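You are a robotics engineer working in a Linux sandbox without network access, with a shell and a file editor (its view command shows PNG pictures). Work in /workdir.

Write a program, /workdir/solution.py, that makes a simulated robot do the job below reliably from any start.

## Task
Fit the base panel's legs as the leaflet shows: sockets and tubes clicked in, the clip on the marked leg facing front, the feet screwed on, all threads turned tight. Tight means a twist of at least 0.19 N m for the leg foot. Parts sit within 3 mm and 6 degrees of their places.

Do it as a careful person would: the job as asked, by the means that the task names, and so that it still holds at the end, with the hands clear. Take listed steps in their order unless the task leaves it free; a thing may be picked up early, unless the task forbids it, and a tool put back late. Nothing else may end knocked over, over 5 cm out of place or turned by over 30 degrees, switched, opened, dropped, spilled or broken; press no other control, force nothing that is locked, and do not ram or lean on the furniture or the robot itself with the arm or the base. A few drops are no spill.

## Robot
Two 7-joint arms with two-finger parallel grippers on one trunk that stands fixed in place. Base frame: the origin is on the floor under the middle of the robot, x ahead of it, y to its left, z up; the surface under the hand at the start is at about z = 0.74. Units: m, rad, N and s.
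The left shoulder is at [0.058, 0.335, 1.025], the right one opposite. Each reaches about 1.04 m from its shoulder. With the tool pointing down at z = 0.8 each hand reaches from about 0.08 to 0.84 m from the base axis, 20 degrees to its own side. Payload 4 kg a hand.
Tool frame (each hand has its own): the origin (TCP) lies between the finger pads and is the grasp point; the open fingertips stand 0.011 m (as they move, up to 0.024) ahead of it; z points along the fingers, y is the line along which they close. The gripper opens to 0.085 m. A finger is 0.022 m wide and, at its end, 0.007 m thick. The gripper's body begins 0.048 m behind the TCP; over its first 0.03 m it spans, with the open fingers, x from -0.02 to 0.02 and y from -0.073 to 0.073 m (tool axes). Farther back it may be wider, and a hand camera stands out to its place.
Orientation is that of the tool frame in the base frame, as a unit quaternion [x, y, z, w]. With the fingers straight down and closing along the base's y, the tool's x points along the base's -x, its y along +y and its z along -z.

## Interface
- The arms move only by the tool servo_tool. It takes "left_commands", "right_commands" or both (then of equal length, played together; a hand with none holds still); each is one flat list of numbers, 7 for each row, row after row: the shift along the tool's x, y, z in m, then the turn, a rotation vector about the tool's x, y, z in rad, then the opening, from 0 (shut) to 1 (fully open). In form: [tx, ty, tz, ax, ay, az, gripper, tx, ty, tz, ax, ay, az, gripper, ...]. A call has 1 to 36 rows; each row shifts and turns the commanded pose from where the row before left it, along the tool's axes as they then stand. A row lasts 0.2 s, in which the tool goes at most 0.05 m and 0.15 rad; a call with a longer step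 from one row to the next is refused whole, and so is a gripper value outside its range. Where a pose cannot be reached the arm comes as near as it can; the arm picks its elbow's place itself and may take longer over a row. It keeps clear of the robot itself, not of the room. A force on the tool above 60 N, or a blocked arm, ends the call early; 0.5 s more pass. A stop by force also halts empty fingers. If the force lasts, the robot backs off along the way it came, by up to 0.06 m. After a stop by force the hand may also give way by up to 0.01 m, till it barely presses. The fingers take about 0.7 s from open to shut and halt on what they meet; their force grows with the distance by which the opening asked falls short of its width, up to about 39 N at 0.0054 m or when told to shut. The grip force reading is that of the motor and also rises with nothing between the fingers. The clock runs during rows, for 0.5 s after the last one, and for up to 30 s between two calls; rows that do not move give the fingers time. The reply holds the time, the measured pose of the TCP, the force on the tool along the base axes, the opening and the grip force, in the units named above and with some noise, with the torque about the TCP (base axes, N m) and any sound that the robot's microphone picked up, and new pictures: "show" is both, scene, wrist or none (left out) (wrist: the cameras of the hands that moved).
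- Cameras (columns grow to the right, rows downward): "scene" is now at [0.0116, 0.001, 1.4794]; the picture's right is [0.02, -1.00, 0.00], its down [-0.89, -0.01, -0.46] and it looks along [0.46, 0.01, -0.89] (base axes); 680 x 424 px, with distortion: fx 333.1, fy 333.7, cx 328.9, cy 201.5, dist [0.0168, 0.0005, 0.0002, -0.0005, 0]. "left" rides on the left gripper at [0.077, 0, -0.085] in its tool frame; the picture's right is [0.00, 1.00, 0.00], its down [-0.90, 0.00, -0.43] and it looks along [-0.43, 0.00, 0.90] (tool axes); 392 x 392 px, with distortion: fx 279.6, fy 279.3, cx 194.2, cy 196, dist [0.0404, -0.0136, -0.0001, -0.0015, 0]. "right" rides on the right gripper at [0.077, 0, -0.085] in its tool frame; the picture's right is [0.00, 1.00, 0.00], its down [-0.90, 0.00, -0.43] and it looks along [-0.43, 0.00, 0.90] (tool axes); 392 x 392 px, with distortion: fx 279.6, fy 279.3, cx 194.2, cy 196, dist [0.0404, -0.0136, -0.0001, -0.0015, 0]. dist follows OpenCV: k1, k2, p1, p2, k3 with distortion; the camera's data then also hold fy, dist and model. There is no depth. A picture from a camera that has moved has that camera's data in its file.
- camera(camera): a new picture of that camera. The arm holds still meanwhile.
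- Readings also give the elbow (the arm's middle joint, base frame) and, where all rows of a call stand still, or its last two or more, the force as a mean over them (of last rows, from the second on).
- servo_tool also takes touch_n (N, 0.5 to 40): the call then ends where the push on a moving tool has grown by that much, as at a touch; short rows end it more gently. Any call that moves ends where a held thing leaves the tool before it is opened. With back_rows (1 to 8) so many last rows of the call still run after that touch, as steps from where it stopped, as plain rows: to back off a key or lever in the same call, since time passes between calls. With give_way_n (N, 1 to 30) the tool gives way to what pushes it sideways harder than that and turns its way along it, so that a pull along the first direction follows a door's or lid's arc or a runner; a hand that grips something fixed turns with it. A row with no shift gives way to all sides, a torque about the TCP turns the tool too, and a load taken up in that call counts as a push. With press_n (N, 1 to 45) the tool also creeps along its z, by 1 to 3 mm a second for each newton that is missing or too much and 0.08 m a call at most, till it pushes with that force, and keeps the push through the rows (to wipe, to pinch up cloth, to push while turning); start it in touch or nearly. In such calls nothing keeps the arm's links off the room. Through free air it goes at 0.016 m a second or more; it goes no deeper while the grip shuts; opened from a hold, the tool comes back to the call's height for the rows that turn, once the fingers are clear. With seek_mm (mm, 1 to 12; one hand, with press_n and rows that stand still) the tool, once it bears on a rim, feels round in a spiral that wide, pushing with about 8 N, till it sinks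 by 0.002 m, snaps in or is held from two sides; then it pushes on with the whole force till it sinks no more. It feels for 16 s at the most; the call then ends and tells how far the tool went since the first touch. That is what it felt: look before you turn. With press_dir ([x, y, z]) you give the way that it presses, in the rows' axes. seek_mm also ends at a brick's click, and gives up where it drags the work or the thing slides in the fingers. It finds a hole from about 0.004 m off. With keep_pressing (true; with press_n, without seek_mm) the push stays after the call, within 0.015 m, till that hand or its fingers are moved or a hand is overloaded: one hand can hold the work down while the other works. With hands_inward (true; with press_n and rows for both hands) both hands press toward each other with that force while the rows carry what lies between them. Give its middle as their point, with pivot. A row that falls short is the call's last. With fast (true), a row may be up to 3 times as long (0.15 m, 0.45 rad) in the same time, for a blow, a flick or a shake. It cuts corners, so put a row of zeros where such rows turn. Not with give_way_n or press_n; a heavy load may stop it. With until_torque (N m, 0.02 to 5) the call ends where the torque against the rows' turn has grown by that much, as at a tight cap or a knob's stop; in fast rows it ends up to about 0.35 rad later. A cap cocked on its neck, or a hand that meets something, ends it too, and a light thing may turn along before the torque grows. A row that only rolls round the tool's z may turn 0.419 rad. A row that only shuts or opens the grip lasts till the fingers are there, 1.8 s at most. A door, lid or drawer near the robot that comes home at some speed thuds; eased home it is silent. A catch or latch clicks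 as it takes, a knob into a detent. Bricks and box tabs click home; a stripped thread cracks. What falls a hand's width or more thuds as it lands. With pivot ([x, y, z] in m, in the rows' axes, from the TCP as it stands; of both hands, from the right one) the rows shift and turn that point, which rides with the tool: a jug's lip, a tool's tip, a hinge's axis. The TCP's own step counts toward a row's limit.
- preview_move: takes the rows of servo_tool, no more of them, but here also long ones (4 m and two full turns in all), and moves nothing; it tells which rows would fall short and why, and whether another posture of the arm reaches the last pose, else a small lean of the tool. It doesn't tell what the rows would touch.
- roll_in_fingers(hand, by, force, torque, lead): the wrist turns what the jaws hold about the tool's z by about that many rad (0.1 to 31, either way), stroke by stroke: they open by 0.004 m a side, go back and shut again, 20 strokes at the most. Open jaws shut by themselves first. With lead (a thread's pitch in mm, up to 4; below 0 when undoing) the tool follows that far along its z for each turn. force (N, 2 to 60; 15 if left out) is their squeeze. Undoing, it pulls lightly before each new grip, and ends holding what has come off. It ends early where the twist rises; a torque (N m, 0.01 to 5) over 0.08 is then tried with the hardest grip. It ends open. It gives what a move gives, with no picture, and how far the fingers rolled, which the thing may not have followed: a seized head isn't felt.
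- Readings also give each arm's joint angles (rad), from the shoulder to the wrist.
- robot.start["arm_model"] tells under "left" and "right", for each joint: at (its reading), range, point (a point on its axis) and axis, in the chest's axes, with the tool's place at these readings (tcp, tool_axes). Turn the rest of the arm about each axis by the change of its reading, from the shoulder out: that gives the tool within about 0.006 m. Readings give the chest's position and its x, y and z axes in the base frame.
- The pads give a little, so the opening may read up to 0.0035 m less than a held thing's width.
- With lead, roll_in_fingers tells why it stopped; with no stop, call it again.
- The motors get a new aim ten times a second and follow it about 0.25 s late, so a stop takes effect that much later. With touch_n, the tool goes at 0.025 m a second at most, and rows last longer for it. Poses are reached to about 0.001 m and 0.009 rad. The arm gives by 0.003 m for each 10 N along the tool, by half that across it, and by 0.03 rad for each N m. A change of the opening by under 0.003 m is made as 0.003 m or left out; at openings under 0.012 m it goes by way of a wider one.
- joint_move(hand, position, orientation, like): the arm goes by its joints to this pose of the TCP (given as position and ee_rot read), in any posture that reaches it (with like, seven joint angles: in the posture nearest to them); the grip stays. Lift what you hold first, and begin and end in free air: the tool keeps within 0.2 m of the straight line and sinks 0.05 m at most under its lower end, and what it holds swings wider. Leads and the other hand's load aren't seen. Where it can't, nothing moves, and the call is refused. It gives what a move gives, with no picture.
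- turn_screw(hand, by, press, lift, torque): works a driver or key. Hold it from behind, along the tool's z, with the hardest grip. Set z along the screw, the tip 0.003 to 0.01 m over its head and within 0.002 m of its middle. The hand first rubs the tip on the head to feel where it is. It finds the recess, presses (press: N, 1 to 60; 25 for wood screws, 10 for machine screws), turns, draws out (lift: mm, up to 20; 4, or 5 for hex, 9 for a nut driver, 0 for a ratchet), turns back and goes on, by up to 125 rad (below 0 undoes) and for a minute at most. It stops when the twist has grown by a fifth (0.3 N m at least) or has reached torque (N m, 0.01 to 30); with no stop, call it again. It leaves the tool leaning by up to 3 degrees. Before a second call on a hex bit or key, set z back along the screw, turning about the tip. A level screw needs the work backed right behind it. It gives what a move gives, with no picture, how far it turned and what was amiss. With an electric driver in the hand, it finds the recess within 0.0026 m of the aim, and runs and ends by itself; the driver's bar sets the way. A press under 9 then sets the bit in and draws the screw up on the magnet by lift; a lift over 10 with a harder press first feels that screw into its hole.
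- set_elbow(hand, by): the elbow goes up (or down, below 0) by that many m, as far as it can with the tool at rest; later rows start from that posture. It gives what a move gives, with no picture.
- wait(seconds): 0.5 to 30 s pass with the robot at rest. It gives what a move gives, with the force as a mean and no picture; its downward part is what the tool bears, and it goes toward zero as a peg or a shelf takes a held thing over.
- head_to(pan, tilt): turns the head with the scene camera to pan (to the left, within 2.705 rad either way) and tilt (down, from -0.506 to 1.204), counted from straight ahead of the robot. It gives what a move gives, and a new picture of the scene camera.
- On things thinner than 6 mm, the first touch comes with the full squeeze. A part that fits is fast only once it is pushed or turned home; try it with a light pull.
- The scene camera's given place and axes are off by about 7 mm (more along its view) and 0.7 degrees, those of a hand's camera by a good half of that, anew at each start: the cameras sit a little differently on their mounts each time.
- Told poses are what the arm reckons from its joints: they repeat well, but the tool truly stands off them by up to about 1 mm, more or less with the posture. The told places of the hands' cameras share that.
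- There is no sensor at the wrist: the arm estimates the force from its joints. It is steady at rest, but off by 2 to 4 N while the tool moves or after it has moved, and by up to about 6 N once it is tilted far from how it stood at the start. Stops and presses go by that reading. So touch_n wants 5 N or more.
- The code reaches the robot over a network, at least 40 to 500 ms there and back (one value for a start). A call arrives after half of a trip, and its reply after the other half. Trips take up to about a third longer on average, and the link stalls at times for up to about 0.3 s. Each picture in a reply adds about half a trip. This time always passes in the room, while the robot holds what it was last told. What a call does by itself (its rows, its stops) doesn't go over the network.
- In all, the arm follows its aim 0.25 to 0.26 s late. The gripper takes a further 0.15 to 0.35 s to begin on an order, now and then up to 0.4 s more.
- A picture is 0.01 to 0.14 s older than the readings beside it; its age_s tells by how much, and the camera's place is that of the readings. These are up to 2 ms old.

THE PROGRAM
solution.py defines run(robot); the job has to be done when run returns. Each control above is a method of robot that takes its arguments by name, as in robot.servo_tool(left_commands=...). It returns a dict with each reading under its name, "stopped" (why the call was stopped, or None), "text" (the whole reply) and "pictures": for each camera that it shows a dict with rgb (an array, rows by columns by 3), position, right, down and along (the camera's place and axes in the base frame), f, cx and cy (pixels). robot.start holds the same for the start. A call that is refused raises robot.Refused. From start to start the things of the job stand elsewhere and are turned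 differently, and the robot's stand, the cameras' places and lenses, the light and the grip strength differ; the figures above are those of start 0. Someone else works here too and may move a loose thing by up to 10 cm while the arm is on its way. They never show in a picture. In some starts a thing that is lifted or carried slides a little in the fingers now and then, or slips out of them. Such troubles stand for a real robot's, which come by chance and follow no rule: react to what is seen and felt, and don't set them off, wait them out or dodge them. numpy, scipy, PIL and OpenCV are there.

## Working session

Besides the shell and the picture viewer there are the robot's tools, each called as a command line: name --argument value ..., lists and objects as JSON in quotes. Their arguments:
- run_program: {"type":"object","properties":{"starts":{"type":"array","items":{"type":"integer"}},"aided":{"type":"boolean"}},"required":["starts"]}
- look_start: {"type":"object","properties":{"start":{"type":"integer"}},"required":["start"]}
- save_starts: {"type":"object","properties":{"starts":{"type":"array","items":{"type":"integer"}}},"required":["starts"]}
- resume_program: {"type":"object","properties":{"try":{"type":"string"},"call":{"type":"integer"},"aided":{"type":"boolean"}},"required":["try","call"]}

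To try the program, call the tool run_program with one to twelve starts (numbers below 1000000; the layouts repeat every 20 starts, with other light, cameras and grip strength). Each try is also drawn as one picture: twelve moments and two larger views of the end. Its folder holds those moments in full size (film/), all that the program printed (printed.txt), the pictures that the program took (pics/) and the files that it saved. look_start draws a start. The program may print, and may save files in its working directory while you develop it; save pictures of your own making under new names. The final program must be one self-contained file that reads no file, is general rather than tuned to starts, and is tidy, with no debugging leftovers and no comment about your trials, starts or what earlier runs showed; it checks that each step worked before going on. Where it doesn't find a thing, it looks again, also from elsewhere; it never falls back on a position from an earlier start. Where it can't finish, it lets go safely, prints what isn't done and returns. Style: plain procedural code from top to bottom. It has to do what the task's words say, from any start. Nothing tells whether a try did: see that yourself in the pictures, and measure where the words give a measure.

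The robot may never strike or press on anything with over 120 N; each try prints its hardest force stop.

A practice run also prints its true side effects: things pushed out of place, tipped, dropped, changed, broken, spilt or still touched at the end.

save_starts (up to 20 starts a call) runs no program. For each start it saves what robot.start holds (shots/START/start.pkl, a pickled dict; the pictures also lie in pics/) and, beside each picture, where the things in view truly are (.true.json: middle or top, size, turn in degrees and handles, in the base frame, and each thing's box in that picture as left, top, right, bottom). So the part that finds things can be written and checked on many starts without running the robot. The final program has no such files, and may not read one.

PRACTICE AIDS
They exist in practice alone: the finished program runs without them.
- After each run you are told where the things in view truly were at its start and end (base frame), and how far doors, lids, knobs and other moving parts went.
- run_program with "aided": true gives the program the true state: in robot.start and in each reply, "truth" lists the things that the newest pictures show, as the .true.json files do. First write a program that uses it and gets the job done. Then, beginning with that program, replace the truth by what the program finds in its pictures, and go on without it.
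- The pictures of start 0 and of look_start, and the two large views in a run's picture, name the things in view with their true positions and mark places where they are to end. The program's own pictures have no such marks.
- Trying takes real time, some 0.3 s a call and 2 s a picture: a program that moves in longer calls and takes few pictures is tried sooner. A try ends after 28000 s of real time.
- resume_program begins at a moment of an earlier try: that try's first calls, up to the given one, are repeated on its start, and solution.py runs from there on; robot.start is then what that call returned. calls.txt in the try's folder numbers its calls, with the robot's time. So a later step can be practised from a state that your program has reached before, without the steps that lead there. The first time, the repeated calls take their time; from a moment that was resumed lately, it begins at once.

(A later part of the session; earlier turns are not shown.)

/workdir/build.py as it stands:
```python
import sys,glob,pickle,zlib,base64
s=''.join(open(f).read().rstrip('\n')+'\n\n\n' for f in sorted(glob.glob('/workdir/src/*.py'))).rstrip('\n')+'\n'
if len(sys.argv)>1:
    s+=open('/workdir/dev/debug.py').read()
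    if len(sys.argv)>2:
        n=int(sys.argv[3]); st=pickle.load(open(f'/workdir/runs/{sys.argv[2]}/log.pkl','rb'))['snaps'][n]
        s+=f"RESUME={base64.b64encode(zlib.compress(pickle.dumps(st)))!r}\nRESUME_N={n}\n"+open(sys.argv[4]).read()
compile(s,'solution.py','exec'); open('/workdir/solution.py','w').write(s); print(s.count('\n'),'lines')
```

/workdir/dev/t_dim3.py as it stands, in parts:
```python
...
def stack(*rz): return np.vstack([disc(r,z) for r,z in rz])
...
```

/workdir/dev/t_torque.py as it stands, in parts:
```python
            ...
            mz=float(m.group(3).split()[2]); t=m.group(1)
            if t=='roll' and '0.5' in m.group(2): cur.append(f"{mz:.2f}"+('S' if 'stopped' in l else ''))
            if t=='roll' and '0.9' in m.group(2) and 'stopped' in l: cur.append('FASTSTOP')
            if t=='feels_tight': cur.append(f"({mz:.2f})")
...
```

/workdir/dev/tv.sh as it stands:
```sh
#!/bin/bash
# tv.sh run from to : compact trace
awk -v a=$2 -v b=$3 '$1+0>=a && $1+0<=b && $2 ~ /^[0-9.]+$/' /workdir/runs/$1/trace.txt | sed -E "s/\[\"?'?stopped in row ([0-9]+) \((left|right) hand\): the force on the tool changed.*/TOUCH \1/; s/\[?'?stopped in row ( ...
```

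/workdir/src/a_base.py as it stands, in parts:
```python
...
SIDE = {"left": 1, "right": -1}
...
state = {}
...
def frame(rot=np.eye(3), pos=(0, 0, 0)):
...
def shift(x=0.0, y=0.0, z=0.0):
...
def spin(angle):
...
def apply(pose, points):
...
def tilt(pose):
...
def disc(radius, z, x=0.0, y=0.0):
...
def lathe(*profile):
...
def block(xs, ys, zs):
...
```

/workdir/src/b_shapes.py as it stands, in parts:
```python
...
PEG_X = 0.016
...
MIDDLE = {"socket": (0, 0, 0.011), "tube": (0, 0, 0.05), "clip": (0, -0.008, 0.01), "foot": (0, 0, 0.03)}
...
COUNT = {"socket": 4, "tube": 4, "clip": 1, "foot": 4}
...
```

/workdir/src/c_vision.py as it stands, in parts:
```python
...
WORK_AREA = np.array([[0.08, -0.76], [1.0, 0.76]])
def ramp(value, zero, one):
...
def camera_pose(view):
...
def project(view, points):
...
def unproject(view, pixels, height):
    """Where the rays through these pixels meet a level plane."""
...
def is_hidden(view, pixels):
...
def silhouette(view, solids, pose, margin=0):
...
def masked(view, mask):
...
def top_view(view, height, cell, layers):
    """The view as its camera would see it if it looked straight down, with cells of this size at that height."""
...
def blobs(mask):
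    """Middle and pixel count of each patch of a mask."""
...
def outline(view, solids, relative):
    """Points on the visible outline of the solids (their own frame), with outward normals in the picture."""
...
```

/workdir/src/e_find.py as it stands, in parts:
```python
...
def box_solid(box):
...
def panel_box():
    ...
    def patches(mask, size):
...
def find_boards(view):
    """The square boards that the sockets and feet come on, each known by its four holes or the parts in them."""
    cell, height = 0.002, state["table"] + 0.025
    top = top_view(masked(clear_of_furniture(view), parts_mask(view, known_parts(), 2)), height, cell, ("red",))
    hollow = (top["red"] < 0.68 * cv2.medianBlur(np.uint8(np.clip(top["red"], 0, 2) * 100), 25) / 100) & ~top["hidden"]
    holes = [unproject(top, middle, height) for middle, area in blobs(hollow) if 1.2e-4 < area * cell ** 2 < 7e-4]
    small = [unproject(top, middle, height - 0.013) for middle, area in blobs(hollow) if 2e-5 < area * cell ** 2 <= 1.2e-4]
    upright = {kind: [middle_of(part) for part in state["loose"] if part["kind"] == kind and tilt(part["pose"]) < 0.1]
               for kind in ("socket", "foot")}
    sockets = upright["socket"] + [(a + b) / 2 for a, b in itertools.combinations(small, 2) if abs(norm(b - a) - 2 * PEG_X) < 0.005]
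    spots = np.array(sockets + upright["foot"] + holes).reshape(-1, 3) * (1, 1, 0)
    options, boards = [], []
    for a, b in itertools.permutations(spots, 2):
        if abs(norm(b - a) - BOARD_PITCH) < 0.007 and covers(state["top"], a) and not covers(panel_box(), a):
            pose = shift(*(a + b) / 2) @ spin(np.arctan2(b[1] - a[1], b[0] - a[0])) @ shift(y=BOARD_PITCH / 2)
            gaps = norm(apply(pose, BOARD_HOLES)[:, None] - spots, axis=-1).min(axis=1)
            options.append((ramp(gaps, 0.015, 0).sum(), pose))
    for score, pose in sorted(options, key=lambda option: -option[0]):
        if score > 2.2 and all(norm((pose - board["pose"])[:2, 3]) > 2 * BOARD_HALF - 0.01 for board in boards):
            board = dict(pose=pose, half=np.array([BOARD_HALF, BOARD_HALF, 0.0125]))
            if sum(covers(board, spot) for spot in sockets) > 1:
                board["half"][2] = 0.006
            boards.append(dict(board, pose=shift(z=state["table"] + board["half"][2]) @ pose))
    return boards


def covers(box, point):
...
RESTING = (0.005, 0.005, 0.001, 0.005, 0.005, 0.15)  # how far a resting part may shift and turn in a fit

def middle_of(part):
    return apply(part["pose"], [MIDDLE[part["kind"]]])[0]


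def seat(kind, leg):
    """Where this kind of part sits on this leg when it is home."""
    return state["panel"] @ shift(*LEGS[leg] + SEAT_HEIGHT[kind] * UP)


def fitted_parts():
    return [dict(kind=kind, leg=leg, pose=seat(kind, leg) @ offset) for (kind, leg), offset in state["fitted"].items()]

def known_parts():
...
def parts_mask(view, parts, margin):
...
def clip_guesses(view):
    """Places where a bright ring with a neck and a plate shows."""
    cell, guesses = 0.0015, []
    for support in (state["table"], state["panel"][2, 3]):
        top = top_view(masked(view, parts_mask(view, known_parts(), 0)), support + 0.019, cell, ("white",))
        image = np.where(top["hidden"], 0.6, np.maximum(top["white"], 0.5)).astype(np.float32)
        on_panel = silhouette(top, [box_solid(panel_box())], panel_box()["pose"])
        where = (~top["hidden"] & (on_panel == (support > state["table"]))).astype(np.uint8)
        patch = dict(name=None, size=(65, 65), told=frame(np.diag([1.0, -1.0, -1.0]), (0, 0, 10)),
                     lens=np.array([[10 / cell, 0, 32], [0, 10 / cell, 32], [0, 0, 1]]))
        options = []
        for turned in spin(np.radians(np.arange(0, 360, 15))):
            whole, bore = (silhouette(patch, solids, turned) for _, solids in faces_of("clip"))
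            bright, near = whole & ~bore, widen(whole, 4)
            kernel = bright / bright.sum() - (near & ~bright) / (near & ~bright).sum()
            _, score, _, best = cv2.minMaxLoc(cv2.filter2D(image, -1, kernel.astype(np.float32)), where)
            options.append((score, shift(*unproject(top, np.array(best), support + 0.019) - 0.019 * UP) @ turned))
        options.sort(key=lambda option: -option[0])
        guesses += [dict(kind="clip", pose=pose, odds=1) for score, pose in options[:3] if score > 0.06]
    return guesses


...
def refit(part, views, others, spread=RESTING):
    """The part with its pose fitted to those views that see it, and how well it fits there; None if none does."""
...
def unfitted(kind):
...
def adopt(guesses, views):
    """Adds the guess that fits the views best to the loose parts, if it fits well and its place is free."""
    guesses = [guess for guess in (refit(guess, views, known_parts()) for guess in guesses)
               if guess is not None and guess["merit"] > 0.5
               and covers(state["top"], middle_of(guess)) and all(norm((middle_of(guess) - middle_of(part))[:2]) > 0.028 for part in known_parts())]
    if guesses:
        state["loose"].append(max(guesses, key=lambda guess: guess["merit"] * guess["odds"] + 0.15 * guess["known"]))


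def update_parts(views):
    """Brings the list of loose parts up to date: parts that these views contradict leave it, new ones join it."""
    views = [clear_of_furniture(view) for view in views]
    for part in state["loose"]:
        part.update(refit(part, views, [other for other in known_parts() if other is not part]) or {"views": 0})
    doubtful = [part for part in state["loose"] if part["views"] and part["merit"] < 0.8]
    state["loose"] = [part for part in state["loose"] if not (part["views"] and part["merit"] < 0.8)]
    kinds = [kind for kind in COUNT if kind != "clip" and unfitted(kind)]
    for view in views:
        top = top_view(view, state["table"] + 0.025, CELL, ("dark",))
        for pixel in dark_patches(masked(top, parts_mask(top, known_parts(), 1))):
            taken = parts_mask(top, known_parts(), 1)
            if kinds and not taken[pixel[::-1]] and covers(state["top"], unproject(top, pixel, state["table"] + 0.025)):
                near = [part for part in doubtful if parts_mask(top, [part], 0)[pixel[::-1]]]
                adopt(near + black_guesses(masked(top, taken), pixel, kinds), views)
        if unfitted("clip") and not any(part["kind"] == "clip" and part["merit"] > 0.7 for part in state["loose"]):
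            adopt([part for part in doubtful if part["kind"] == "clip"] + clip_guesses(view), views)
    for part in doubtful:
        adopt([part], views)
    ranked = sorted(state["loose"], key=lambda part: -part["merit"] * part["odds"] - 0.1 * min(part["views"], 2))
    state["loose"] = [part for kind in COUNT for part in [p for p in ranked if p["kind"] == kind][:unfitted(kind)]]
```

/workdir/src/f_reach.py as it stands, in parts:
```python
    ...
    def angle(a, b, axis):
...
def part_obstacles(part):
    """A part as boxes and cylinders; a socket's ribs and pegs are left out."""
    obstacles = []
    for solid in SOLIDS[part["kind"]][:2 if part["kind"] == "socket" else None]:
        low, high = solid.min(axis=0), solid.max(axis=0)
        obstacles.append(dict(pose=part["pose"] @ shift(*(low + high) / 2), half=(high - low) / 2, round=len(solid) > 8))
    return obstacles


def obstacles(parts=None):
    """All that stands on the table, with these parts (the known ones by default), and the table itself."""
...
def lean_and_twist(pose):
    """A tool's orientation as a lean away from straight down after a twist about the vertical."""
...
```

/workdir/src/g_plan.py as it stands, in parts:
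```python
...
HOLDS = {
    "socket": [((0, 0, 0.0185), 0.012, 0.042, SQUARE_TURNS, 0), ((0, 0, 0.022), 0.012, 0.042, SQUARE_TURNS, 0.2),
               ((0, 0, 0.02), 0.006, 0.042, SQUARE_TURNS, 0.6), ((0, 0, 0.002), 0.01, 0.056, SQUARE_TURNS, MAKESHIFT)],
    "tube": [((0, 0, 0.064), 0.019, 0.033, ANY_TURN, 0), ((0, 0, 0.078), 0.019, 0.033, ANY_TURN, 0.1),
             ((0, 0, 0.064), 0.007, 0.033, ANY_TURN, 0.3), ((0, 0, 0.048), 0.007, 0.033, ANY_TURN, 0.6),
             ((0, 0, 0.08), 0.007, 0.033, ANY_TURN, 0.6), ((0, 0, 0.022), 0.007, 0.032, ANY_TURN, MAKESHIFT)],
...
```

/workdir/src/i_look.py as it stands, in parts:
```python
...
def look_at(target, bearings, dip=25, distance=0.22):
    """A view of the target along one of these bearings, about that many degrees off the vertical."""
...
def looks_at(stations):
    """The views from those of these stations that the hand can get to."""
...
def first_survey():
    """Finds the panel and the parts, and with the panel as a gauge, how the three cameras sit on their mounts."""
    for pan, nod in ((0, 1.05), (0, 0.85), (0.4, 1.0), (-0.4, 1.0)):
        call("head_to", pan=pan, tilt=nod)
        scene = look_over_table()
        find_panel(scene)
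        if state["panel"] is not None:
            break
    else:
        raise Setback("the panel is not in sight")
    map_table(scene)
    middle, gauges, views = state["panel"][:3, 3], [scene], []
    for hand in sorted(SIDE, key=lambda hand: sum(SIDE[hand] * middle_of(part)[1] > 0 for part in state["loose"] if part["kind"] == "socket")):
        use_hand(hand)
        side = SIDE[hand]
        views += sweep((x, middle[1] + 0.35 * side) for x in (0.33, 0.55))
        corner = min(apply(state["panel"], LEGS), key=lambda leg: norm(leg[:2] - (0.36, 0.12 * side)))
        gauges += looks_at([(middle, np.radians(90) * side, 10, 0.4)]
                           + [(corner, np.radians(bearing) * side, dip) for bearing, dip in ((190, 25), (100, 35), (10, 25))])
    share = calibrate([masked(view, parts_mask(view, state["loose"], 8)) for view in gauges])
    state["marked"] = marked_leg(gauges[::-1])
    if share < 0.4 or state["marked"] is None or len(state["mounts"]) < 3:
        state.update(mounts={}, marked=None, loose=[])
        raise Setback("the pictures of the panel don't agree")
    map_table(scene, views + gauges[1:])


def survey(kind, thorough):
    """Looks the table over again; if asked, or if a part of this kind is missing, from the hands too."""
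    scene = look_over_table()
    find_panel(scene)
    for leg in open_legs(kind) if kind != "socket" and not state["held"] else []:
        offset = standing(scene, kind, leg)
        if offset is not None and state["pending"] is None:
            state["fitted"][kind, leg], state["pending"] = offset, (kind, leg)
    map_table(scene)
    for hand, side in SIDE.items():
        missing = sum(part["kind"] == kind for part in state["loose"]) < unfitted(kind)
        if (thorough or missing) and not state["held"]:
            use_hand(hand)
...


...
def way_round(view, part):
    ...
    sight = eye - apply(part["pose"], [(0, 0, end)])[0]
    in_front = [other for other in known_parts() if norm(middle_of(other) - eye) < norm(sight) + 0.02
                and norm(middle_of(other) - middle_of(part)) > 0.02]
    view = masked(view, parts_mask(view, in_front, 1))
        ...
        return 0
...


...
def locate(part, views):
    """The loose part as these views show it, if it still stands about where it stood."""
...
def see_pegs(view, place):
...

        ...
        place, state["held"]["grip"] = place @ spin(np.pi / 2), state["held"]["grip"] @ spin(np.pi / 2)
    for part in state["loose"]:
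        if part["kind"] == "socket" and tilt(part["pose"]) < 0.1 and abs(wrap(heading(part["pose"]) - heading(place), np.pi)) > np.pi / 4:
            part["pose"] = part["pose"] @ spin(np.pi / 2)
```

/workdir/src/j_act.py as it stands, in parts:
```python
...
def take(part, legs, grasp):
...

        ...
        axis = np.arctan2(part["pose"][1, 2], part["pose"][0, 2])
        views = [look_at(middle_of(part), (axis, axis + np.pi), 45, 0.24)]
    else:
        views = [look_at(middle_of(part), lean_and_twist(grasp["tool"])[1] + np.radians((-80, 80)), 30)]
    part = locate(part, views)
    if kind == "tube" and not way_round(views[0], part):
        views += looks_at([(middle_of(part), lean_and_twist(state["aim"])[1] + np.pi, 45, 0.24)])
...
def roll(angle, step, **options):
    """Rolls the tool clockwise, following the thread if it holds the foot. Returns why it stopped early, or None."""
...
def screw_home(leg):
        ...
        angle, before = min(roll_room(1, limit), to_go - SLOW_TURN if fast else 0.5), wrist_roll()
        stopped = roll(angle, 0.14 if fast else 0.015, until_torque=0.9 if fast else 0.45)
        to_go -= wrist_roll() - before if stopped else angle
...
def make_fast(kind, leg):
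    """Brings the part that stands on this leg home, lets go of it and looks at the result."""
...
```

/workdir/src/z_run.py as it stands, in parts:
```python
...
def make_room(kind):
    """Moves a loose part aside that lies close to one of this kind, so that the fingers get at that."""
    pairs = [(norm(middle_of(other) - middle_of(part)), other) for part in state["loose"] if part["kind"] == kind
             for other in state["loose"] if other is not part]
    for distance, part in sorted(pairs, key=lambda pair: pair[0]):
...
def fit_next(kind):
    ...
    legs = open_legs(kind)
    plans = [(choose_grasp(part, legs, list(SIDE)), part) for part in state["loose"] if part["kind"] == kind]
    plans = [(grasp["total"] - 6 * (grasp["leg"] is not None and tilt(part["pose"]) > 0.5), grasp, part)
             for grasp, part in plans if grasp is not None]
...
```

View /workdir/v/see.png

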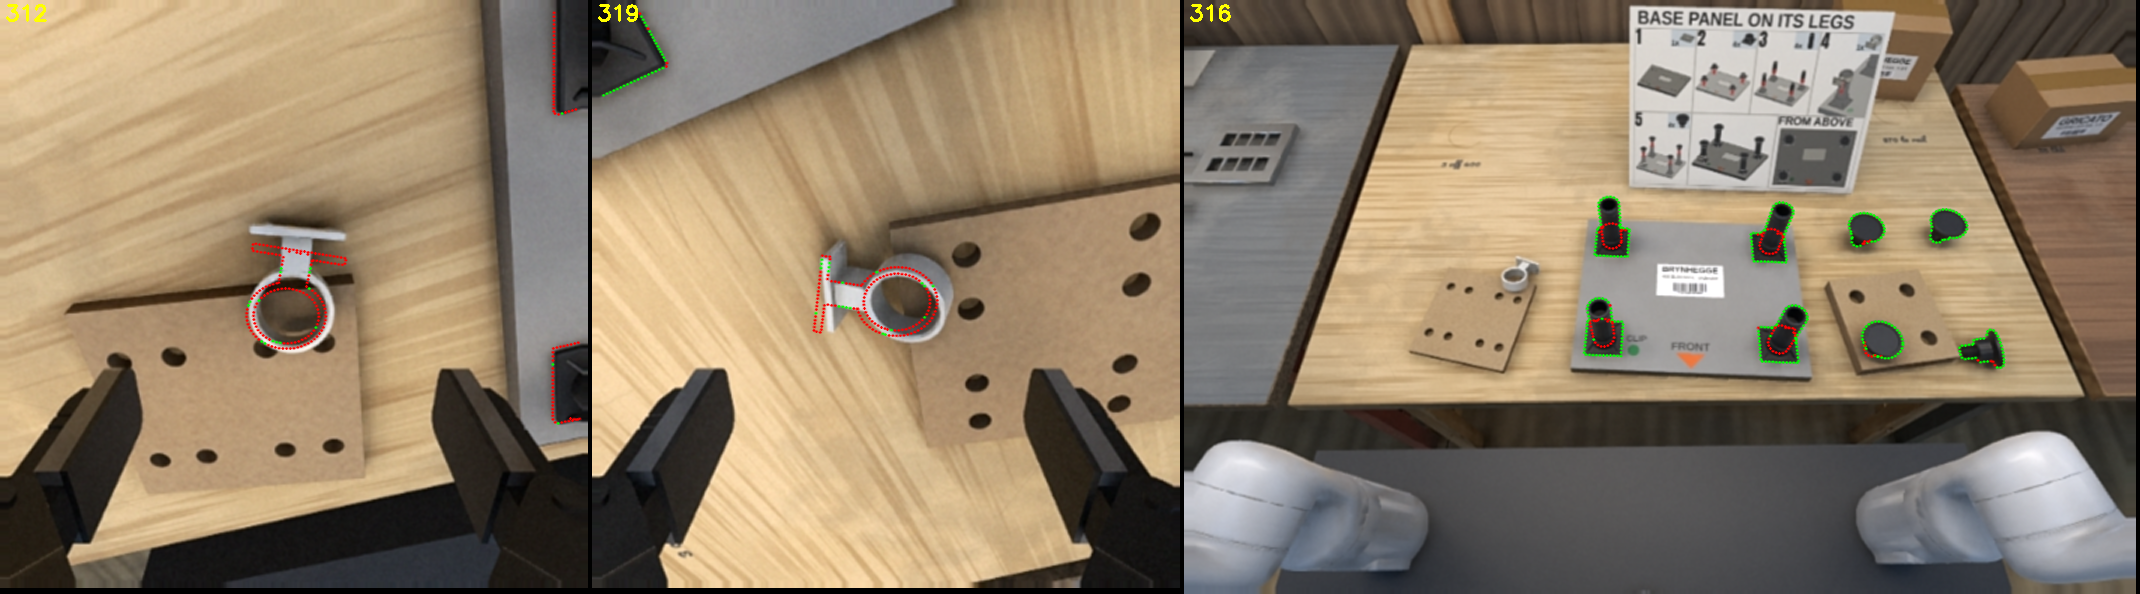

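```bash
cd /workdir; python - <<'EOF'
def sub(f,a,b,n=1):
    s=open('src/'+f).read(); assert s.count(a)==n,(f,a,s.count(a)); open('src/'+f,'w').write(s.replace(a,b))
sub('e_find.py','''            boards.append(dict(board, pose=shift(z=state["table"] + board["half"][2]) @ pose))
    return boards
''','''            boards.append(dict(board, pose=shift(z=state["table"] + board["half"][2]) @ pose))
    return boards + [old for old in state["boards"] if not any(covers(board, old["pose"][:3, 3]) for board in boards)]
''')
sub('e_find.py','''    for support in (state["table"], state["panel"][2, 3]):
        top = top_view(masked(view, parts_mask(view, known_parts(), 0)), support + 0.019, cell, ("white",))
        image = np.where(top["hidden"], 0.6, np.maximum(top["white"], 0.5)).astype(np.float32)
        on_panel = silhouette(top, [box_solid(panel_box())], panel_box()["pose"])
        where = (~top["hidden"] & (on_panel == (support > state["table"]))).astype(np.uint8)
''','''    for box in [None, panel_box()] + state["boards"]:
        support = box["pose"][2, 3] + box["half"][2] if box else state["table"]
        top = top_view(masked(view, parts_mask(view, known_parts(), 0)), support + 0.019, cell, ("white",))
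        image = np.where(top["hidden"], 0.6, np.maximum(top["white"], 0.5)).astype(np.float32)
        on_box = silhouette(top, [box_solid(box or panel_box())], (box or panel_box())["pose"])
        where = (~top["hidden"] & (on_box if box else ~on_box)).astype(np.uint8)
''')
sub('j_act.py','''        stopped = roll(angle, 0.14 if fast else 0.015, until_torque=0.9 if fast else 0.45)''','''        stopped = roll(angle, 0.14, until_torque=0.9) if fast else roll(angle, 0.015, until_torque=0.45, press_n=8)''')
sub('j_act.py','''        views = [look_at(middle_of(part), (axis, axis + np.pi), 45, 0.24)]
    else:
        views = [look_at(middle_of(part), lean_and_twist(grasp["tool"])[1] + np.radians((-80, 80)), 30)]
    part = locate(part, views)
''','''        views = looks_at([(middle_of(part), (axis, axis + np.pi), 45, 0.24)])
    else:
        views = looks_at([(middle_of(part), lean_and_twist(grasp["tool"])[1] + np.radians((-80, 80)), 30)])
    views = views or [look_at(middle_of(part), np.radians(np.arange(0, 360, 45)))]
    part = locate(part, views)
''')
EOF
grep -n "screw_home$" runs/021_start15/trace.txt | head -2; cat > dev/r_foot.py <<'EOF'
def resumed():
    make_fast(*state['pending'])
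EOF
python build.py d 021_start15 396 dev/r_foot.py
```

```text
329: 396  752.5 screw_home
391: 459  931.2 screw_home
1961 lines
```

resume_program --try "021_start15" --call 396 --aided true

```text
start 15: the program ran to its end; ended at 879 s after 35 calls; force stops 0; side effects: none; picture: runs/022_start15/film.png
truly, at the start (base frame, m): unit base panel middle [0.448, -0.008, 0.749], turned 0.0 degrees; leg clip middle [0.495, 0.372, 0.751], turned -106.0 degrees; leg socket middle [0.289, 0.292, 0.761], turned -81.0 degrees; leg tube middle [0.542, 0.198, 0.756], turned 1.0 degrees; leg foot middle [0.455, -0.523, 0.764], turned -34.0 degrees; leg socket middle [0.302, 0.208, 0.761], turned -81.0 degrees; leg tube middle [0.562, -0.222, 0.756], turned -147.0 degrees; leg foot middle [0.341, -0.383, 0.767], turned -70.0 degrees; leg socket middle [0.373, 0.305, 0.761], turned -81.0 degrees; leg tube middle [0.643, 0.197, 0.79], turned -67.0 degrees; leg foot middle [0.392, -0.274, 0.767], turned -70.0 degrees; leg socket middle [0.386, 0.221, 0.761], turned -81.0 degrees; leg tube middle [0.57, -0.45, 0.756], turned 151.0 degrees; leg foot middle [0.314, -0.494, 0.764], turned -173.0 degrees; foot board middle [0.366, -0.328, 0.752], turned -70.0 degrees; socket board middle [0.337, 0.257, 0.746], turned -81.0 degrees
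truly, at the end (base frame, m): unit base panel middle [0.449, -0.007, 0.749], turned 0.0 degrees; leg clip middle [0.312, -0.106, 0.797], turned 0.0 degrees; leg socket middle [0.583, -0.098, 0.767], turned 180.0 degrees; leg tube middle [0.313, -0.097, 0.813], turned 85.0 degrees; leg foot middle [0.455, -0.523, 0.764], turned -34.0 degrees; leg tube middle [0.583, -0.098, 0.813], turned -151.0 degrees; leg foot middle [0.341, -0.383, 0.767], turned -70.0 degrees; leg socket middle [0.313, -0.097, 0.767], turned 180.0 degrees; leg tube middle [0.314, 0.083, 0.813], turned -166.0 degrees; leg foot middle [0.314, 0.083, 0.865], turned 142.0 degrees; leg socket middle [0.314, 0.083, 0.767], turned 180.0 degrees; leg foot middle [0.314, -0.494, 0.764], turned -173.0 degrees; socket board middle [0.337, 0.257, 0.746], turned -81.0 degrees; foot board middle [0.366, -0.328, 0.752], turned -70.0 degrees
fitted 10 t 879.2 calls 431
```

```bash
cd /workdir; dev/tv.sh 022_start15 396 440 170
```

```text
 396 752.5 make_fast
 396 752.5 screw_home
 397 753.7 let_go/set_grip p [0.3145 0.0836 0.9061] F [-0.3 -0.2 -0.2] M [0.05 -0.05 0.02] w 0.0721 j7 1.501
 398 757.4 roll p [0.3137 0.0833 0.9066] F [0.1 -0.2 -1.6] M [-0.1 0.08 -0.07] w 0.0721 j7 -1.246
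 399 759.1 shut_on/set_grip p [0.3145 0.0839 0.9077] F [-0.8 0.1 1.2] M [-0.03 -0.06 -0.1] w 0.0575 j7 -1.246
 400 765.3 roll {ut: 0.9} p [0.3141 0.0833 0.9048] F [-0.3 -2.6 0.3] M [0.13 0.02 0.16] w 0.0575 j7 1.953
 401 766.6 let_go/set_grip p [0.3141 0.0834 0.9039] F [-0.8 -1.1 -2.] M [0.17 -0.01 0.14] w 0.0721 j7 1.953
 402 771.2 roll p [0.3145 0.0836 0.9039] F [0.5 -0.3 -1.8] M [-0.03 0.09 0.06] w 0.0721 j7 -1.838
 403 772.9 shut_on/set_grip p [0.3145 0.0835 0.9042] F [0.5 -0.5 -1.7] M [0. 0.06 0.05] w 0.0571 j7 -1.838
 404 779.9 roll {ut: 0.9} p [0.3143 0.0834 0.9013] F [-0.2 -0.8 0.7] M [0.07 0.06 0.09] w 0.0571 j7 1.868
 405 781.0 let_go/set_grip p [0.3142 0.0833 0.8999] F [0.1 -1.1 -1.6] M [0.15 0.07 0.13] w 0.0724 j7 1.869
 406 785.5 roll p [0.3144 0.0833 0.9004] F [1. -1.4 -1.4] M [0.13 0.1 0.08] w 0.0724 j7 -1.885
 407 787.4 shut_on/set_grip p [0.3147 0.0835 0.901] F [0.8 -1.2 1.2] M [0.14 0.15 0.08] w 0.0575 j7 -1.887
 408 794.6 roll {ut: 0.9} p [0.3146 0.0834 0.8982] F [0.2 0. 1.9] M [0.01 0.1 0.05] w 0.0575 j7 1.85
 409 795.8 let_go/set_grip p [0.3145 0.0837 0.8972] F [0.5 0.3 -1.2] M [-0.06 0.13 0.04] w 0.0717 j7 1.85
 410 800.1 roll p [0.315 0.0833 0.8977] F [0.2 -1.1 -0.8] M [0.04 0.1 -0.01] w 0.0717 j7 -1.826
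 411 801.8 shut_on/set_grip p [0.3143 0.0836 0.8977] F [1.3 -1.4 -1.6] M [0.17 0.21 -0.03] w 0.0575 j7 -1.826
 412 808.8 roll {ut: 0.9} p [0.3143 0.0831 0.8947] F [0.7 -1.3 2.1] M [0.09 0.15 0.03] w 0.0575 j7 1.862
 413 809.9 let_go/set_grip p [0.3141 0.0834 0.8942] F [0.5 -1.3 -0.6] M [0.09 0.09 0.03] w 0.0721 j7 1.862
 414 814.4 roll p [0.3141 0.0835 0.8942] F [0.7 -0.5 -1.2] M [0. 0.15 0.03] w 0.0721 j7 -1.806
 415 816.1 shut_on/set_grip p [0.3143 0.0836 0.8945] F [0.8 -0.3 -1.1] M [-0.03 0.16 0.05] w 0.0575 j7 -1.805
 416 823.1 roll {ut: 0.9} p [0.3143 0.0832 0.8914] F [-1. -0.6 0.6] M [0.17 0. 0.15] w 0.0575 j7 1.833
 417 824.2 let_go/set_grip p [0.3143 0.0833 0.8914] F [-0.5 -0.8 -1.9] M [0.17 -0.03 0.1] w 0.0721 j7 1.833
 418 828.7 roll p [0.3138 0.0833 0.891] F [-0.3 -0.8 -1.1] M [0.1 0. -0.01] w 0.0721 j7 -1.855
 419 830.4 shut_on/set_grip p [0.3145 0.0832 0.8914] F [0. -1. -0.9] M [0.14 0.04 -0.04] w 0.0571 j7 -1.854
 420 832.3 roll {ut: 0.9} p [0.3145 0.0833 0.8907] F [-1. -0.3 2.5] M [-0.05 -0.02 0.16] w 0.0571 j7 -1.114
 421 839.7 roll {ut: 0.45, press_n: 8} p [0.3145 0.0833 0.8903] F [-0.9 0.5 6.3] M [0.03 0.12 0.03] w 0.0571 j7 -0.735
 422 847.1 roll {ut: 0.45, press_n: 8} p [0.3145 0.0834 0.89] F [-2.9 0.7 8.6] M [0.08 0.03 -0.02] w 0.0571 j7 -0.344
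 423 855.6 roll {ut: 0.45, press_n: 8} p [0.3144 0.0834 0.8896] F [-0.7 0.7 8.9] M [0.22 0.15 0.15] w 0.0571 j7 0.052
 424 863.0 roll {ut: 0.45, press_n: 8} p [0.3145 0.0835 0.8894] F [-2.7 1.9 8.5] M [-0.19 -0.01 0.1] w 0.0571 j7 0.463
 425 872.4 roll {ut: 0.45, press_n: 8} p [0.3142 0.0836 0.889] F [-0.4 1.9 8.9] M [-0.07 0.5 0.38] w 0.0571 j7 0.874
 426 874.9 roll {ut: 0.45, press_n: 8} p [0.3144 0.0838 0.889] F [-0.3 -0.8 -1.1] M [0.23 -0.04 0.13] w 0.0571 j7 0.967 TORQUE 10
 427 875.7 feels_tight p [0.3145 0.0838 0.889] F [-0.3 -0.9 -1.2] M [0.19 -0.05 0.26] w 0.0571 j7 0.969
 428 876.4 feels_tight p [0.3145 0.0839 0.889] F [-0.9 -1.5 -1.3] M [0.2 -0.08 0.82] w 0.0571 j7 0.97
 428 876.4 off feels_tight 1 [-0.1 -0. -0.] [-0. -0. -0.021] q0 [1.107 0.34 0.442 2.051 -0.208 0.796 0.969] q [1.103 0.34 0.44 2.051 -0.208 0.796 0.97] model [0.4 0.36 0.
 428 876.4 feels_tight True idle 0.10 M 0.82 {(foot, 0): np.float64(0.0)}
 429 877.6 off let_go/set_grip 1 [0. -0.1 -0.] [0.001 -0.001 0.027] q0 [1.103 0.34 0.44 2.051 -0.208 0.796 0.97] q [1.1 0.34 0.433 2.051 -0.204 0.796 0.993] model [0.4 0.
 431 879.2 panel d [0.1 -0.1] -0.1 err [-0.2 -0.7] -0.4
 431 879.2 standing foot 0 left z 0.6 yaw 0.0 true z 0.865 yaw 142.0
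 431 879.2 end [(clip, 2), (foot, 0), (socket, 0), (socket, 1), (socket, 2), (socket, 3), (tube, 0), (tube, 1), (tube, 2), (tube, 3)] cpu 1
```

```bash
cd /workdir; awk 'length>120 {print FILENAME":"FNR": "$0}' src/*.py; python - <<'EOF'
import ast,glob,re
s=''.join(open(f).read()+'\n' for f in sorted(glob.glob('/workdir/src/*.py')))
t=ast.parse(s); names=[n.id for n in ast.walk(t) if isinstance(n,ast.Name) and isinstance(n.ctx,ast.Load)]
top=[n.name for n in t.body if isinstance(n,(ast.FunctionDef,ast.ClassDef))]+[x.id for n in t.body if isinstance(n,ast.Assign) for g in n.targets for x in ast.walk(g) if isinstance(x,ast.Name)]+[a.asname or a.name for n in t.body if isinstance(n,(ast.Import,ast.ImportFrom)) for a in n.names]
print('unused',[n for n in top if n not in names])
for f in t.body:
    if isinstance(f,ast.FunctionDef):
        st={x.id for x in ast.walk(f) if isinstance(x,ast.Name) and isinstance(x.ctx,ast.Store)}|{a.arg for a in f.args.args}
        ld={x.id for x in ast.walk(f) if isinstance(x,ast.Name) and isinstance(x.ctx,ast.Load)}
        if st-ld-{'_'}: print(f.name,'unused',st-ld-{'_'})
        sh=st&set(top)
        if sh: print(f.name,'shadows',sh)
EOF
```

```text
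src/b_shapes.py:11: RIB = np.vstack([block((-0.0335, 0.0335), (-0.001, 0.001), (0.004,)), block((-0.021, 0.021), (-0.001, 0.001), (0.017,))])
src/c_vision.py:97:     lens = np.array([[focal, 0, (eye[0] - WORK_AREA[0, 0]) / cell], [0, focal, (WORK_AREA[1, 1] - eye[1]) / cell], [0, 0, 1]])
src/e_find.py:41:         count, labels = cv2.connectedComponents(cv2.morphologyEx(mask.astype(np.uint8), cv2.MORPH_OPEN, np.ones((size, size))))
src/e_find.py:50:     behind = (np.abs(places - table["pose"][:3, 3]) < table["half"] - 0.02)[..., :2].all(axis=-1) & (places[..., 0] > 0.65)
src/e_find.py:52:                for patch in patches(warm & (top["green"] < 0.79 * top["red"]) & behind, 6) if len(patch) * cell ** 2 > 0.003]
src/e_find.py:62:     small = [unproject(top, middle, height - 0.013) for middle, area in blobs(hollow) if 2e-5 < area * cell ** 2 <= 1.2e-4]
src/e_find.py:65:     sockets = upright["socket"] + [(a + b) / 2 for a, b in itertools.combinations(small, 2) if abs(norm(b - a) - 2 * PEG_X) < 0.005]
src/e_find.py:203:     return is_hidden(view, project(view, points)).mean() < 0.4 and apply(inv(camera_pose(view)), points)[:, 2].min() > 0.05
src/e_find.py:220:     return dict(part, pose=pose, merit=share * ramp(count, 5, 25), views=len(views), known=part.get("views", 0) > 1 or part.get("known", False))
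src/e_find.py:236:                and covers(state["top"], middle_of(guess)) and all(norm((middle_of(guess) - middle_of(part))[:2]) > 0.028 for part in known_parts())]
src/f_reach.py:37:     return reach[..., 0], angle(elbow_hinge, wrist_hinge, forearm), bend, SIDE[hand] * angle(wrist_hinge, closing, fingers)
src/f_reach.py:79:         obstacles.append(dict(pose=part["pose"] @ shift(*(low + high) / 2), half=(high - low) / 2, round=len(solid) > 8))
src/f_reach.py:95:         near = ((points - thing["pose"][:3, 3].astype(np.float32)) ** 2).sum(axis=-1) < (norm(thing["half"]) + 0.12) ** 2
src/f_reach.py:146:     for by_hub, height in itertools.product((False, True), [None] + [top + rise for rise in (0, 0.04, 0.08, 0.13, 0.2)]):
src/g_plan.py:14:     "clip": [((0, -0.0097, 0.014), 0.009, 0.0605, (0, 180), 0), ((0, -0.038, 0.014), 0.009, 0.044, (90, 270), MAKESHIFT)],
src/g_plan.py:103:     tools = frame(np.stack([across, np.cross(fingers, across), fingers], axis=-1), apply(poses, [HOLDS[kind][0][0]])[:, 0])
src/g_plan.py:117:             poses += [shift(*spot) @ turned @ rolled[best] for spot in spots for turned in spin(np.arange(12) * np.pi / 6)]
src/i_look.py:77:     for hand in sorted(SIDE, key=lambda hand: sum(SIDE[hand] * middle_of(part)[1] > 0 for part in state["loose"] if part["kind"] == "socket")):
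src/i_look.py:83:                            + [(corner, np.radians(bearing) * side, dip) for bearing, dip in ((190, 25), (100, 35), (10, 25))])
src/i_look.py:127:     in_sight = sum(len(outline(view, solids, place(steps))[0]) for view, faces, place in sightings for _, solids in faces)
src/i_look.py:206:     bore, rim = (project(view, apply(part["pose"], points)) for points in (lathe((0.003, end), (0.007, end)), disc(0.0137, end)))
src/i_look.py:220:     found = [other for other in state["loose"] if other["kind"] == part["kind"] and norm(middle_of(other) - middle_of(part)) < 0.04]
src/i_look.py:224:         found.update(refit(found, views, others, (0.003, 0.003, 0.002, 0.04, 0.04, 0.1) if len(views) > 1 else RESTING) or {})
src/i_look.py:242:         if part["kind"] == "socket" and tilt(part["pose"]) < 0.1 and abs(wrap(heading(part["pose"]) - heading(place), np.pi)) > np.pi / 4:
unused ['run']
fit_outlines shadows {'place'}
black_guesses shadows {'roll'}
strain shadows {'roll'}
part_obstacles shadows {'obstacles'}
find_route shadows {'roll', 'rise'}
grasps shadows {'rise'}
placing_costs shadows {'rise'}
restings shadows {'roll'}
station shadows {'place'}
swing_to shadows {'place'}
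looks_at shadows {'station'}
fit_panel shadows {'place'}
see_pegs shadows {'place'}
```

```bash
cd /workdir; python - <<'EOF'
import re,glob
def sub(f,a,b,n=1):
    s=open('src/'+f).read(); assert s.count(a)==n,(f,a,s.count(a)); open('src/'+f,'w').write(s.replace(a,b))
sub('b_shapes.py','''RIB = np.vstack([block((-0.0335, 0.0335), (-0.001, 0.001), (0.004,)), block((-0.021, 0.021), (-0.001, 0.001), (0.017,))])''',
'''RIB = np.vstack([block((-half, half), (-0.001, 0.001), (z,)) for half, z in ((0.0335, 0.004), (0.021, 0.017))])''')
sub('c_vision.py','''    lens = np.array([[focal, 0, (eye[0] - WORK_AREA[0, 0]) / cell], [0, focal, (WORK_AREA[1, 1] - eye[1]) / cell], [0, 0, 1]])''',
'''    column, row = (eye[0] - WORK_AREA[0, 0]) / cell, (WORK_AREA[1, 1] - eye[1]) / cell
    lens = np.array([[focal, 0, column], [0, focal, row], [0, 0, 1]])''')
sub('e_find.py','''        count, labels = cv2.connectedComponents(cv2.morphologyEx(mask.astype(np.uint8), cv2.MORPH_OPEN, np.ones((size, size))))''',
'''        thick = cv2.morphologyEx(mask.astype(np.uint8), cv2.MORPH_OPEN, np.ones((size, size)))
        count, labels = cv2.connectedComponents(thick)''')
sub('e_find.py','''    behind = (np.abs(places - table["pose"][:3, 3]) < table["half"] - 0.02)[..., :2].all(axis=-1) & (places[..., 0] > 0.65)
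''','''    on_table = (np.abs(places - table["pose"][:3, 3]) < table["half"] - 0.02)[..., :2].all(axis=-1)
    cardboard = warm & (top["green"] < 0.79 * top["red"]) & on_table & (places[..., 0] > 0.65)
''')
sub('e_find.py','''patches(warm & (top["green"] < 0.79 * top["red"]) & behind, 6)''','''patches(cardboard, 6)''')
sub('e_find.py','''    holes = [unproject(top, middle, height) for middle, area in blobs(hollow) if 1.2e-4 < area * cell ** 2 < 7e-4]
    small = [unproject(top, middle, height - 0.013) for middle, area in blobs(hollow) if 2e-5 < area * cell ** 2 <= 1.2e-4]
''','''    hollows = [(middle, area * cell ** 2) for middle, area in blobs(hollow)]
    holes = [unproject(top, middle, height) for middle, area in hollows if 1.2e-4 < area < 7e-4]
    small = [unproject(top, middle, height - 0.013) for middle, area in hollows if 2e-5 < area <= 1.2e-4]
''')
sub('e_find.py','''    sockets = upright["socket"] + [(a + b) / 2 for a, b in itertools.combinations(small, 2) if abs(norm(b - a) - 2 * PEG_X) < 0.005]''',
'''    sockets = upright["socket"] + [(a + b) / 2 for a, b in itertools.combinations(small, 2)
                                   if abs(norm(b - a) - 2 * PEG_X) < 0.005]''')
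sub('e_find.py','''    return is_hidden(view, project(view, points)).mean() < 0.4 and apply(inv(camera_pose(view)), points)[:, 2].min() > 0.05''',
'''    nearest = apply(inv(camera_pose(view)), points)[:, 2].min()
    return nearest > 0.05 and is_hidden(view, project(view, points)).mean() < 0.4''')
sub('e_find.py','''    return dict(part, pose=pose, merit=share * ramp(count, 5, 25), views=len(views), known=part.get("views", 0) > 1 or part.get("known", False))''',
'''    known = part.get("known", False) or part.get("views", 0) > 1
    return dict(part, pose=pose, merit=share * ramp(count, 5, 25), views=len(views), known=known)''')
sub('e_find.py','''               if guess is not None and guess["merit"] > 0.5
               and covers(state["top"], middle_of(guess)) and all(norm((middle_of(guess) - middle_of(part))[:2]) > 0.028 for part in known_parts())]''',
'''               if guess is not None and guess["merit"] > 0.5 and covers(state["top"], middle_of(guess))
               and all(norm((middle_of(guess) - middle_of(part))[:2]) > 0.028 for part in known_parts())]''')
sub('e_find.py','''def middle_of(part):
    return apply(part["pose"], [MIDDLE[part["kind"]]])[0]
''','''def middle_of(part):
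    return apply(part["pose"], [MIDDLE[part["kind"]]])[0]


def spacing(part, other):
    return norm(middle_of(part) - middle_of(other))


def loose_parts(kind):
    return [part for part in state["loose"] if part["kind"] == kind]
''')
sub('e_find.py','''    upright = {kind: [middle_of(part) for part in state["loose"] if part["kind"] == kind and tilt(part["pose"]) < 0.1]
               for kind in ("socket", "foot")}''','''    upright = {kind: [middle_of(part) for part in loose_parts(kind) if tilt(part["pose"]) < 0.1] for kind in COUNT}''')
sub('e_find.py','''not any(part["kind"] == "clip" and part["merit"] > 0.7 for part in state["loose"])''','''not any(part["merit"] > 0.7 for part in loose_parts("clip"))''')
sub('c_vision.py','spacing','stride',4)
sub('f_reach.py','''    return reach[..., 0], angle(elbow_hinge, wrist_hinge, forearm), bend, SIDE[hand] * angle(wrist_hinge, closing, fingers)''',
'''    roll = SIDE[hand] * angle(wrist_hinge, closing, fingers)
    return reach[..., 0], angle(elbow_hinge, wrist_hinge, forearm), bend, roll''')
sub('f_reach.py','''    obstacles = []
    for solid''','''    things = []
    for solid''')
sub('f_reach.py','''        obstacles.append(dict(pose=part["pose"] @ shift(*(low + high) / 2), half=(high - low) / 2, round=len(solid) > 8))
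    return obstacles
''','''        things.append(dict(pose=part["pose"] @ shift(*(low + high) / 2), half=(high - low) / 2, round=len(solid) > 8))
    return things
''')
sub('f_reach.py','''        near = ((points - thing["pose"][:3, 3].astype(np.float32)) ** 2).sum(axis=-1) < (norm(thing["half"]) + 0.12) ** 2''',
'''        offsets = points - thing["pose"][:3, 3].astype(np.float32)
        near = (offsets ** 2).sum(axis=-1) < (norm(thing["half"]) + 0.12) ** 2''')
sub('f_reach.py','''    for by_hub, height in itertools.product((False, True), [None] + [top + rise for rise in (0, 0.04, 0.08, 0.13, 0.2)]):''',
'''    for by_hub, height in itertools.product((False, True), [None, *top + np.array([0, 0.04, 0.08, 0.13, 0.2])]):''')
sub('g_plan.py','''0.0605, (0, 180), 0), ((0, -0.038''','''0.0605, (0, 180), 0),
             ((0, -0.038''')
sub('g_plan.py','''    tools = frame(np.stack([across, np.cross(fingers, across), fingers], axis=-1), apply(poses, [HOLDS[kind][0][0]])[:, 0])''',
'''    points = apply(poses, [HOLDS[kind][0][0]])[:, 0]
    tools = frame(np.stack([across, np.cross(fingers, across), fingers], axis=-1), points)''')
sub('g_plan.py','''            poses += [shift(*spot) @ turned @ rolled[best] for spot in spots for turned in spin(np.arange(12) * np.pi / 6)]''',
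'''            headings = spin(np.radians(np.arange(0, 360, 30)))
            poses += [shift(*spot) @ turned @ rolled[best] for spot in spots for turned in headings]''')
sub('i_look.py','''    for hand in sorted(SIDE, key=lambda hand: sum(SIDE[hand] * middle_of(part)[1] > 0 for part in state["loose"] if part["kind"] == "socket")):''',
'''    for hand in sorted(SIDE, key=lambda hand: SIDE[hand] * sum(middle_of(part)[1] for part in loose_parts("socket"))):''')
sub('i_look.py','''        gauges += looks_at([(middle, np.radians(90) * side, 10, 0.4)]
                           + [(corner, np.radians(bearing) * side, dip) for bearing, dip in ((190, 25), (100, 35), (10, 25))])''',
'''        close_ups = [(corner, np.radians(bearing) * side, dip) for bearing, dip in ((190, 25), (100, 35), (10, 25))]
        gauges += looks_at([(middle, np.radians(90) * side, 10, 0.4), *close_ups])''')
sub('i_look.py','''    in_sight = sum(len(outline(view, solids, place(steps))[0]) for view, faces, place in sightings for _, solids in faces)''',
'''    in_sight = sum(len(outline(view, solids, place(steps))[0])
                   for view, faces, place in sightings for _, solids in faces)''')
sub('i_look.py','''    in_front = [other for other in known_parts() if norm(middle_of(other) - eye) < norm(sight) + 0.02
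                and norm(middle_of(other) - middle_of(part)) > 0.02]''','''    in_front = [other for other in known_parts()
                if norm(middle_of(other) - eye) < norm(sight) + 0.02 and spacing(part, other) > 0.02]''')
sub('i_look.py','''    bore, rim = (project(view, apply(part["pose"], points)) for points in (lathe((0.003, end), (0.007, end)), disc(0.0137, end)))''',
'''    bore, rim = (project(view, apply(part["pose"], points))
                 for points in (lathe((0.003, end), (0.007, end)), disc(0.0137, end)))''')
sub('i_look.py','''    found = [other for other in state["loose"] if other["kind"] == part["kind"] and norm(middle_of(other) - middle_of(part)) < 0.04]
    found = min(found, key=lambda other: norm(middle_of(other) - middle_of(part)), default=None)
    if found is not None:
        others = [other for other in known_parts() if other is not found]
        found.update(refit(found, views, others, (0.003, 0.003, 0.002, 0.04, 0.04, 0.1) if len(views) > 1 else RESTING) or {})
''','''    found = min(loose_parts(part["kind"]), key=partial(spacing, part), default=None)
    if found is not None and spacing(part, found) < 0.04:
        others = [other for other in known_parts() if other is not found]
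        spread = (0.003, 0.003, 0.002, 0.04, 0.04, 0.1) if len(views) > 1 else RESTING
        found.update(refit(found, views, others, spread) or {})
''')
sub('i_look.py','''    for part in state["loose"]:
        if part["kind"] == "socket" and tilt(part["pose"]) < 0.1 and abs(''','''    for part in loose_parts("socket"):
        if tilt(part["pose"]) < 0.1 and abs(''')
sub('i_look.py','''        missing = sum(part["kind"] == kind for part in state["loose"]) < unfitted(kind)
        if (thorough or missing) and not state["held"]:''','''        if (thorough or len(loose_parts(kind)) < unfitted(kind)) and not state["held"]:''')
sub('z_run.py','''    pairs = [(norm(middle_of(other) - middle_of(part)), other) for part in state["loose"] if part["kind"] == kind
             for other in state["loose"] if other is not part]''','''    pairs = [(spacing(part, other), other) for part in loose_parts(kind) for other in state["loose"] if other is not part]'''.replace(' for other in state','\n             for other in state'))
sub('z_run.py','''for part in state["loose"] if part["kind"] == kind]
    plans''','''for part in loose_parts(kind)]
    plans''')
for f in glob.glob('src/*.py'):
    s=open(f).read()
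    if f.endswith(('j_act.py','z_run.py')):
        s=re.sub(r'(?<![\w.])place\(legs\)','bring_to_leg(legs)',s); s=re.sub(r'(?<![\w.])roll\(','roll_tool(',s)
    s=re.sub(r'(?<![\w.])rise\(','lift(',s); s=re.sub(r'(?<![\w.])station\(','station_pose(',s)
    open(f,'w').write(s)
EOF
sed -i "s/t=='roll' and '0.5'/t=='roll_tool' and '0.45'/; s/t=='roll' and '0.9'/t=='roll_tool' and '0.9'/" dev/t_torque.py
cat > dev/lint.py <<'EOF'
import ast,glob,builtins
s=''.join(open(f).read()+'\n' for f in sorted(glob.glob('/workdir/src/*.py')))
print([l for l in s.split('\n') if len(l)>120])
t=ast.parse(s); names=[n.id for n in ast.walk(t) if isinstance(n,ast.Name) and isinstance(n.ctx,ast.Load)]
top=[n.name for n in t.body if isinstance(n,(ast.FunctionDef,ast.ClassDef))]+[x.id for n in t.body if isinstance(n,ast.Assign) for g in n.targets for x in ast.walk(g) if isinstance(x,ast.Name)]+[a.asname or a.name for n in t.body if isinstance(n,(ast.Import,ast.ImportFrom)) for a in n.names]
print('unused',[n for n in top if n not in names])
for f in t.body:
    if isinstance(f,ast.FunctionDef):
        st={x.id for x in ast.walk(f) if isinstance(x,ast.Name) and isinstance(x.ctx,ast.Store)}|{a.arg for x in ast.walk(f) if isinstance(x,ast.arguments) for a in x.args+[k for k in (x.vararg,x.kwarg) if k]}|{x.name for x in ast.walk(f) if isinstance(x,(ast.FunctionDef,ast.ExceptHandler)) and x is not f}
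        ld={x.id for x in ast.walk(f) if isinstance(x,ast.Name) and isinstance(x.ctx,ast.Load)}
        for tag,v in (('unused',st-ld-{'_',None}),('shadows',st&set(top)),('UNDEFINED',ld-st-set(top)-set(dir(builtins)))):
            if v: print(f.name,tag,v)
EOF
python dev/lint.py; python build.py d
```

```text
['    return reach[..., 0], angle(elbow_hinge, wrist_hinge, forearm), bend, SIDE[hand] * angle(wrist_hinge, closing, fingers)', '        obstacles.append(dict(pose=part["pose"] @ shift(*(low + high) / 2), half=(high - low) / 2, round=len(solid) > 8))', '        near = ((points - thing["pose"][:3, 3].astype(np.float32)) ** 2).sum(axis=-1) < (norm(thing["half"]) + 0.12) ** 2', '    for by_hub, height in itertools.product((False, True), [None] + [top + rise for rise in (0, 0.04, 0.08, 0.13, 0.2)]):', '    "clip": [((0, -0.0097, 0.014), 0.009, 0.0605, (0, 180), 0), ((0, -0.038, 0.014), 0.009, 0.044, (90, 270), MAKESHIFT)],', '    tools = frame(np.stack([across, np.cross(fingers, across), fingers], axis=-1), apply(poses, [HOLDS[kind][0][0]])[:, 0])', '            poses += [shift(*spot) @ turned @ rolled[best] for spot in spots for turned in spin(np.arange(12) * np.pi / 6)]', '    for hand in sorted(SIDE, key=lambda hand: sum(SIDE[hand] * middle_of(part)[1] > 0 for part in state["loose"] if part["kind"] == "socket")):', '                           + [(corner, np.radians(bearing) * side, dip) for bearing, dip in ((190, 25), (100, 35), (10, 25))])', '    in_sight = sum(len(outline(view, solids, place(steps))[0]) for view, faces, place in sightings for _, solids in faces)', '    bore, rim = (project(view, apply(part["pose"], points)) for points in (lathe((0.003, end), (0.007, end)), disc(0.0137, end)))', '    found = [other for other in state["loose"] if other["kind"] == part["kind"]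 and norm(middle_of(other) - middle_of(part)) < 0.04]', '        found.update(refit(found, views, others, (0.003, 0.003, 0.002, 0.04, 0.04, 0.1) if len(views) > 1 else RESTING) or {})', '        if part["kind"] == "socket" and tilt(part["pose"]) < 0.1 and abs(wrap(heading(part["pose"]) - heading(place), np.pi)) > np.pi / 4:']
unused ['run']
outline shadows {'spacing'}
fit_outlines shadows {'place'}
black_guesses shadows {'roll'}
strain shadows {'roll'}
part_obstacles shadows {'obstacles'}
find_route shadows {'roll', 'rise'}
grasps shadows {'rise'}
placing_costs shadows {'rise'}
restings shadows {'roll'}
station shadows {'place'}
swing_to shadows {'place'}
looks_at shadows {'station'}
fit_panel shadows {'place'}
see_pegs shadows {'place'}
1971 linesTraceback (most recent call last):
  File "<stdin>", line 52, in <module>
  File "<stdin>", line 3, in sub
AssertionError: ('c_vision.py', 'spacing', 3)
```

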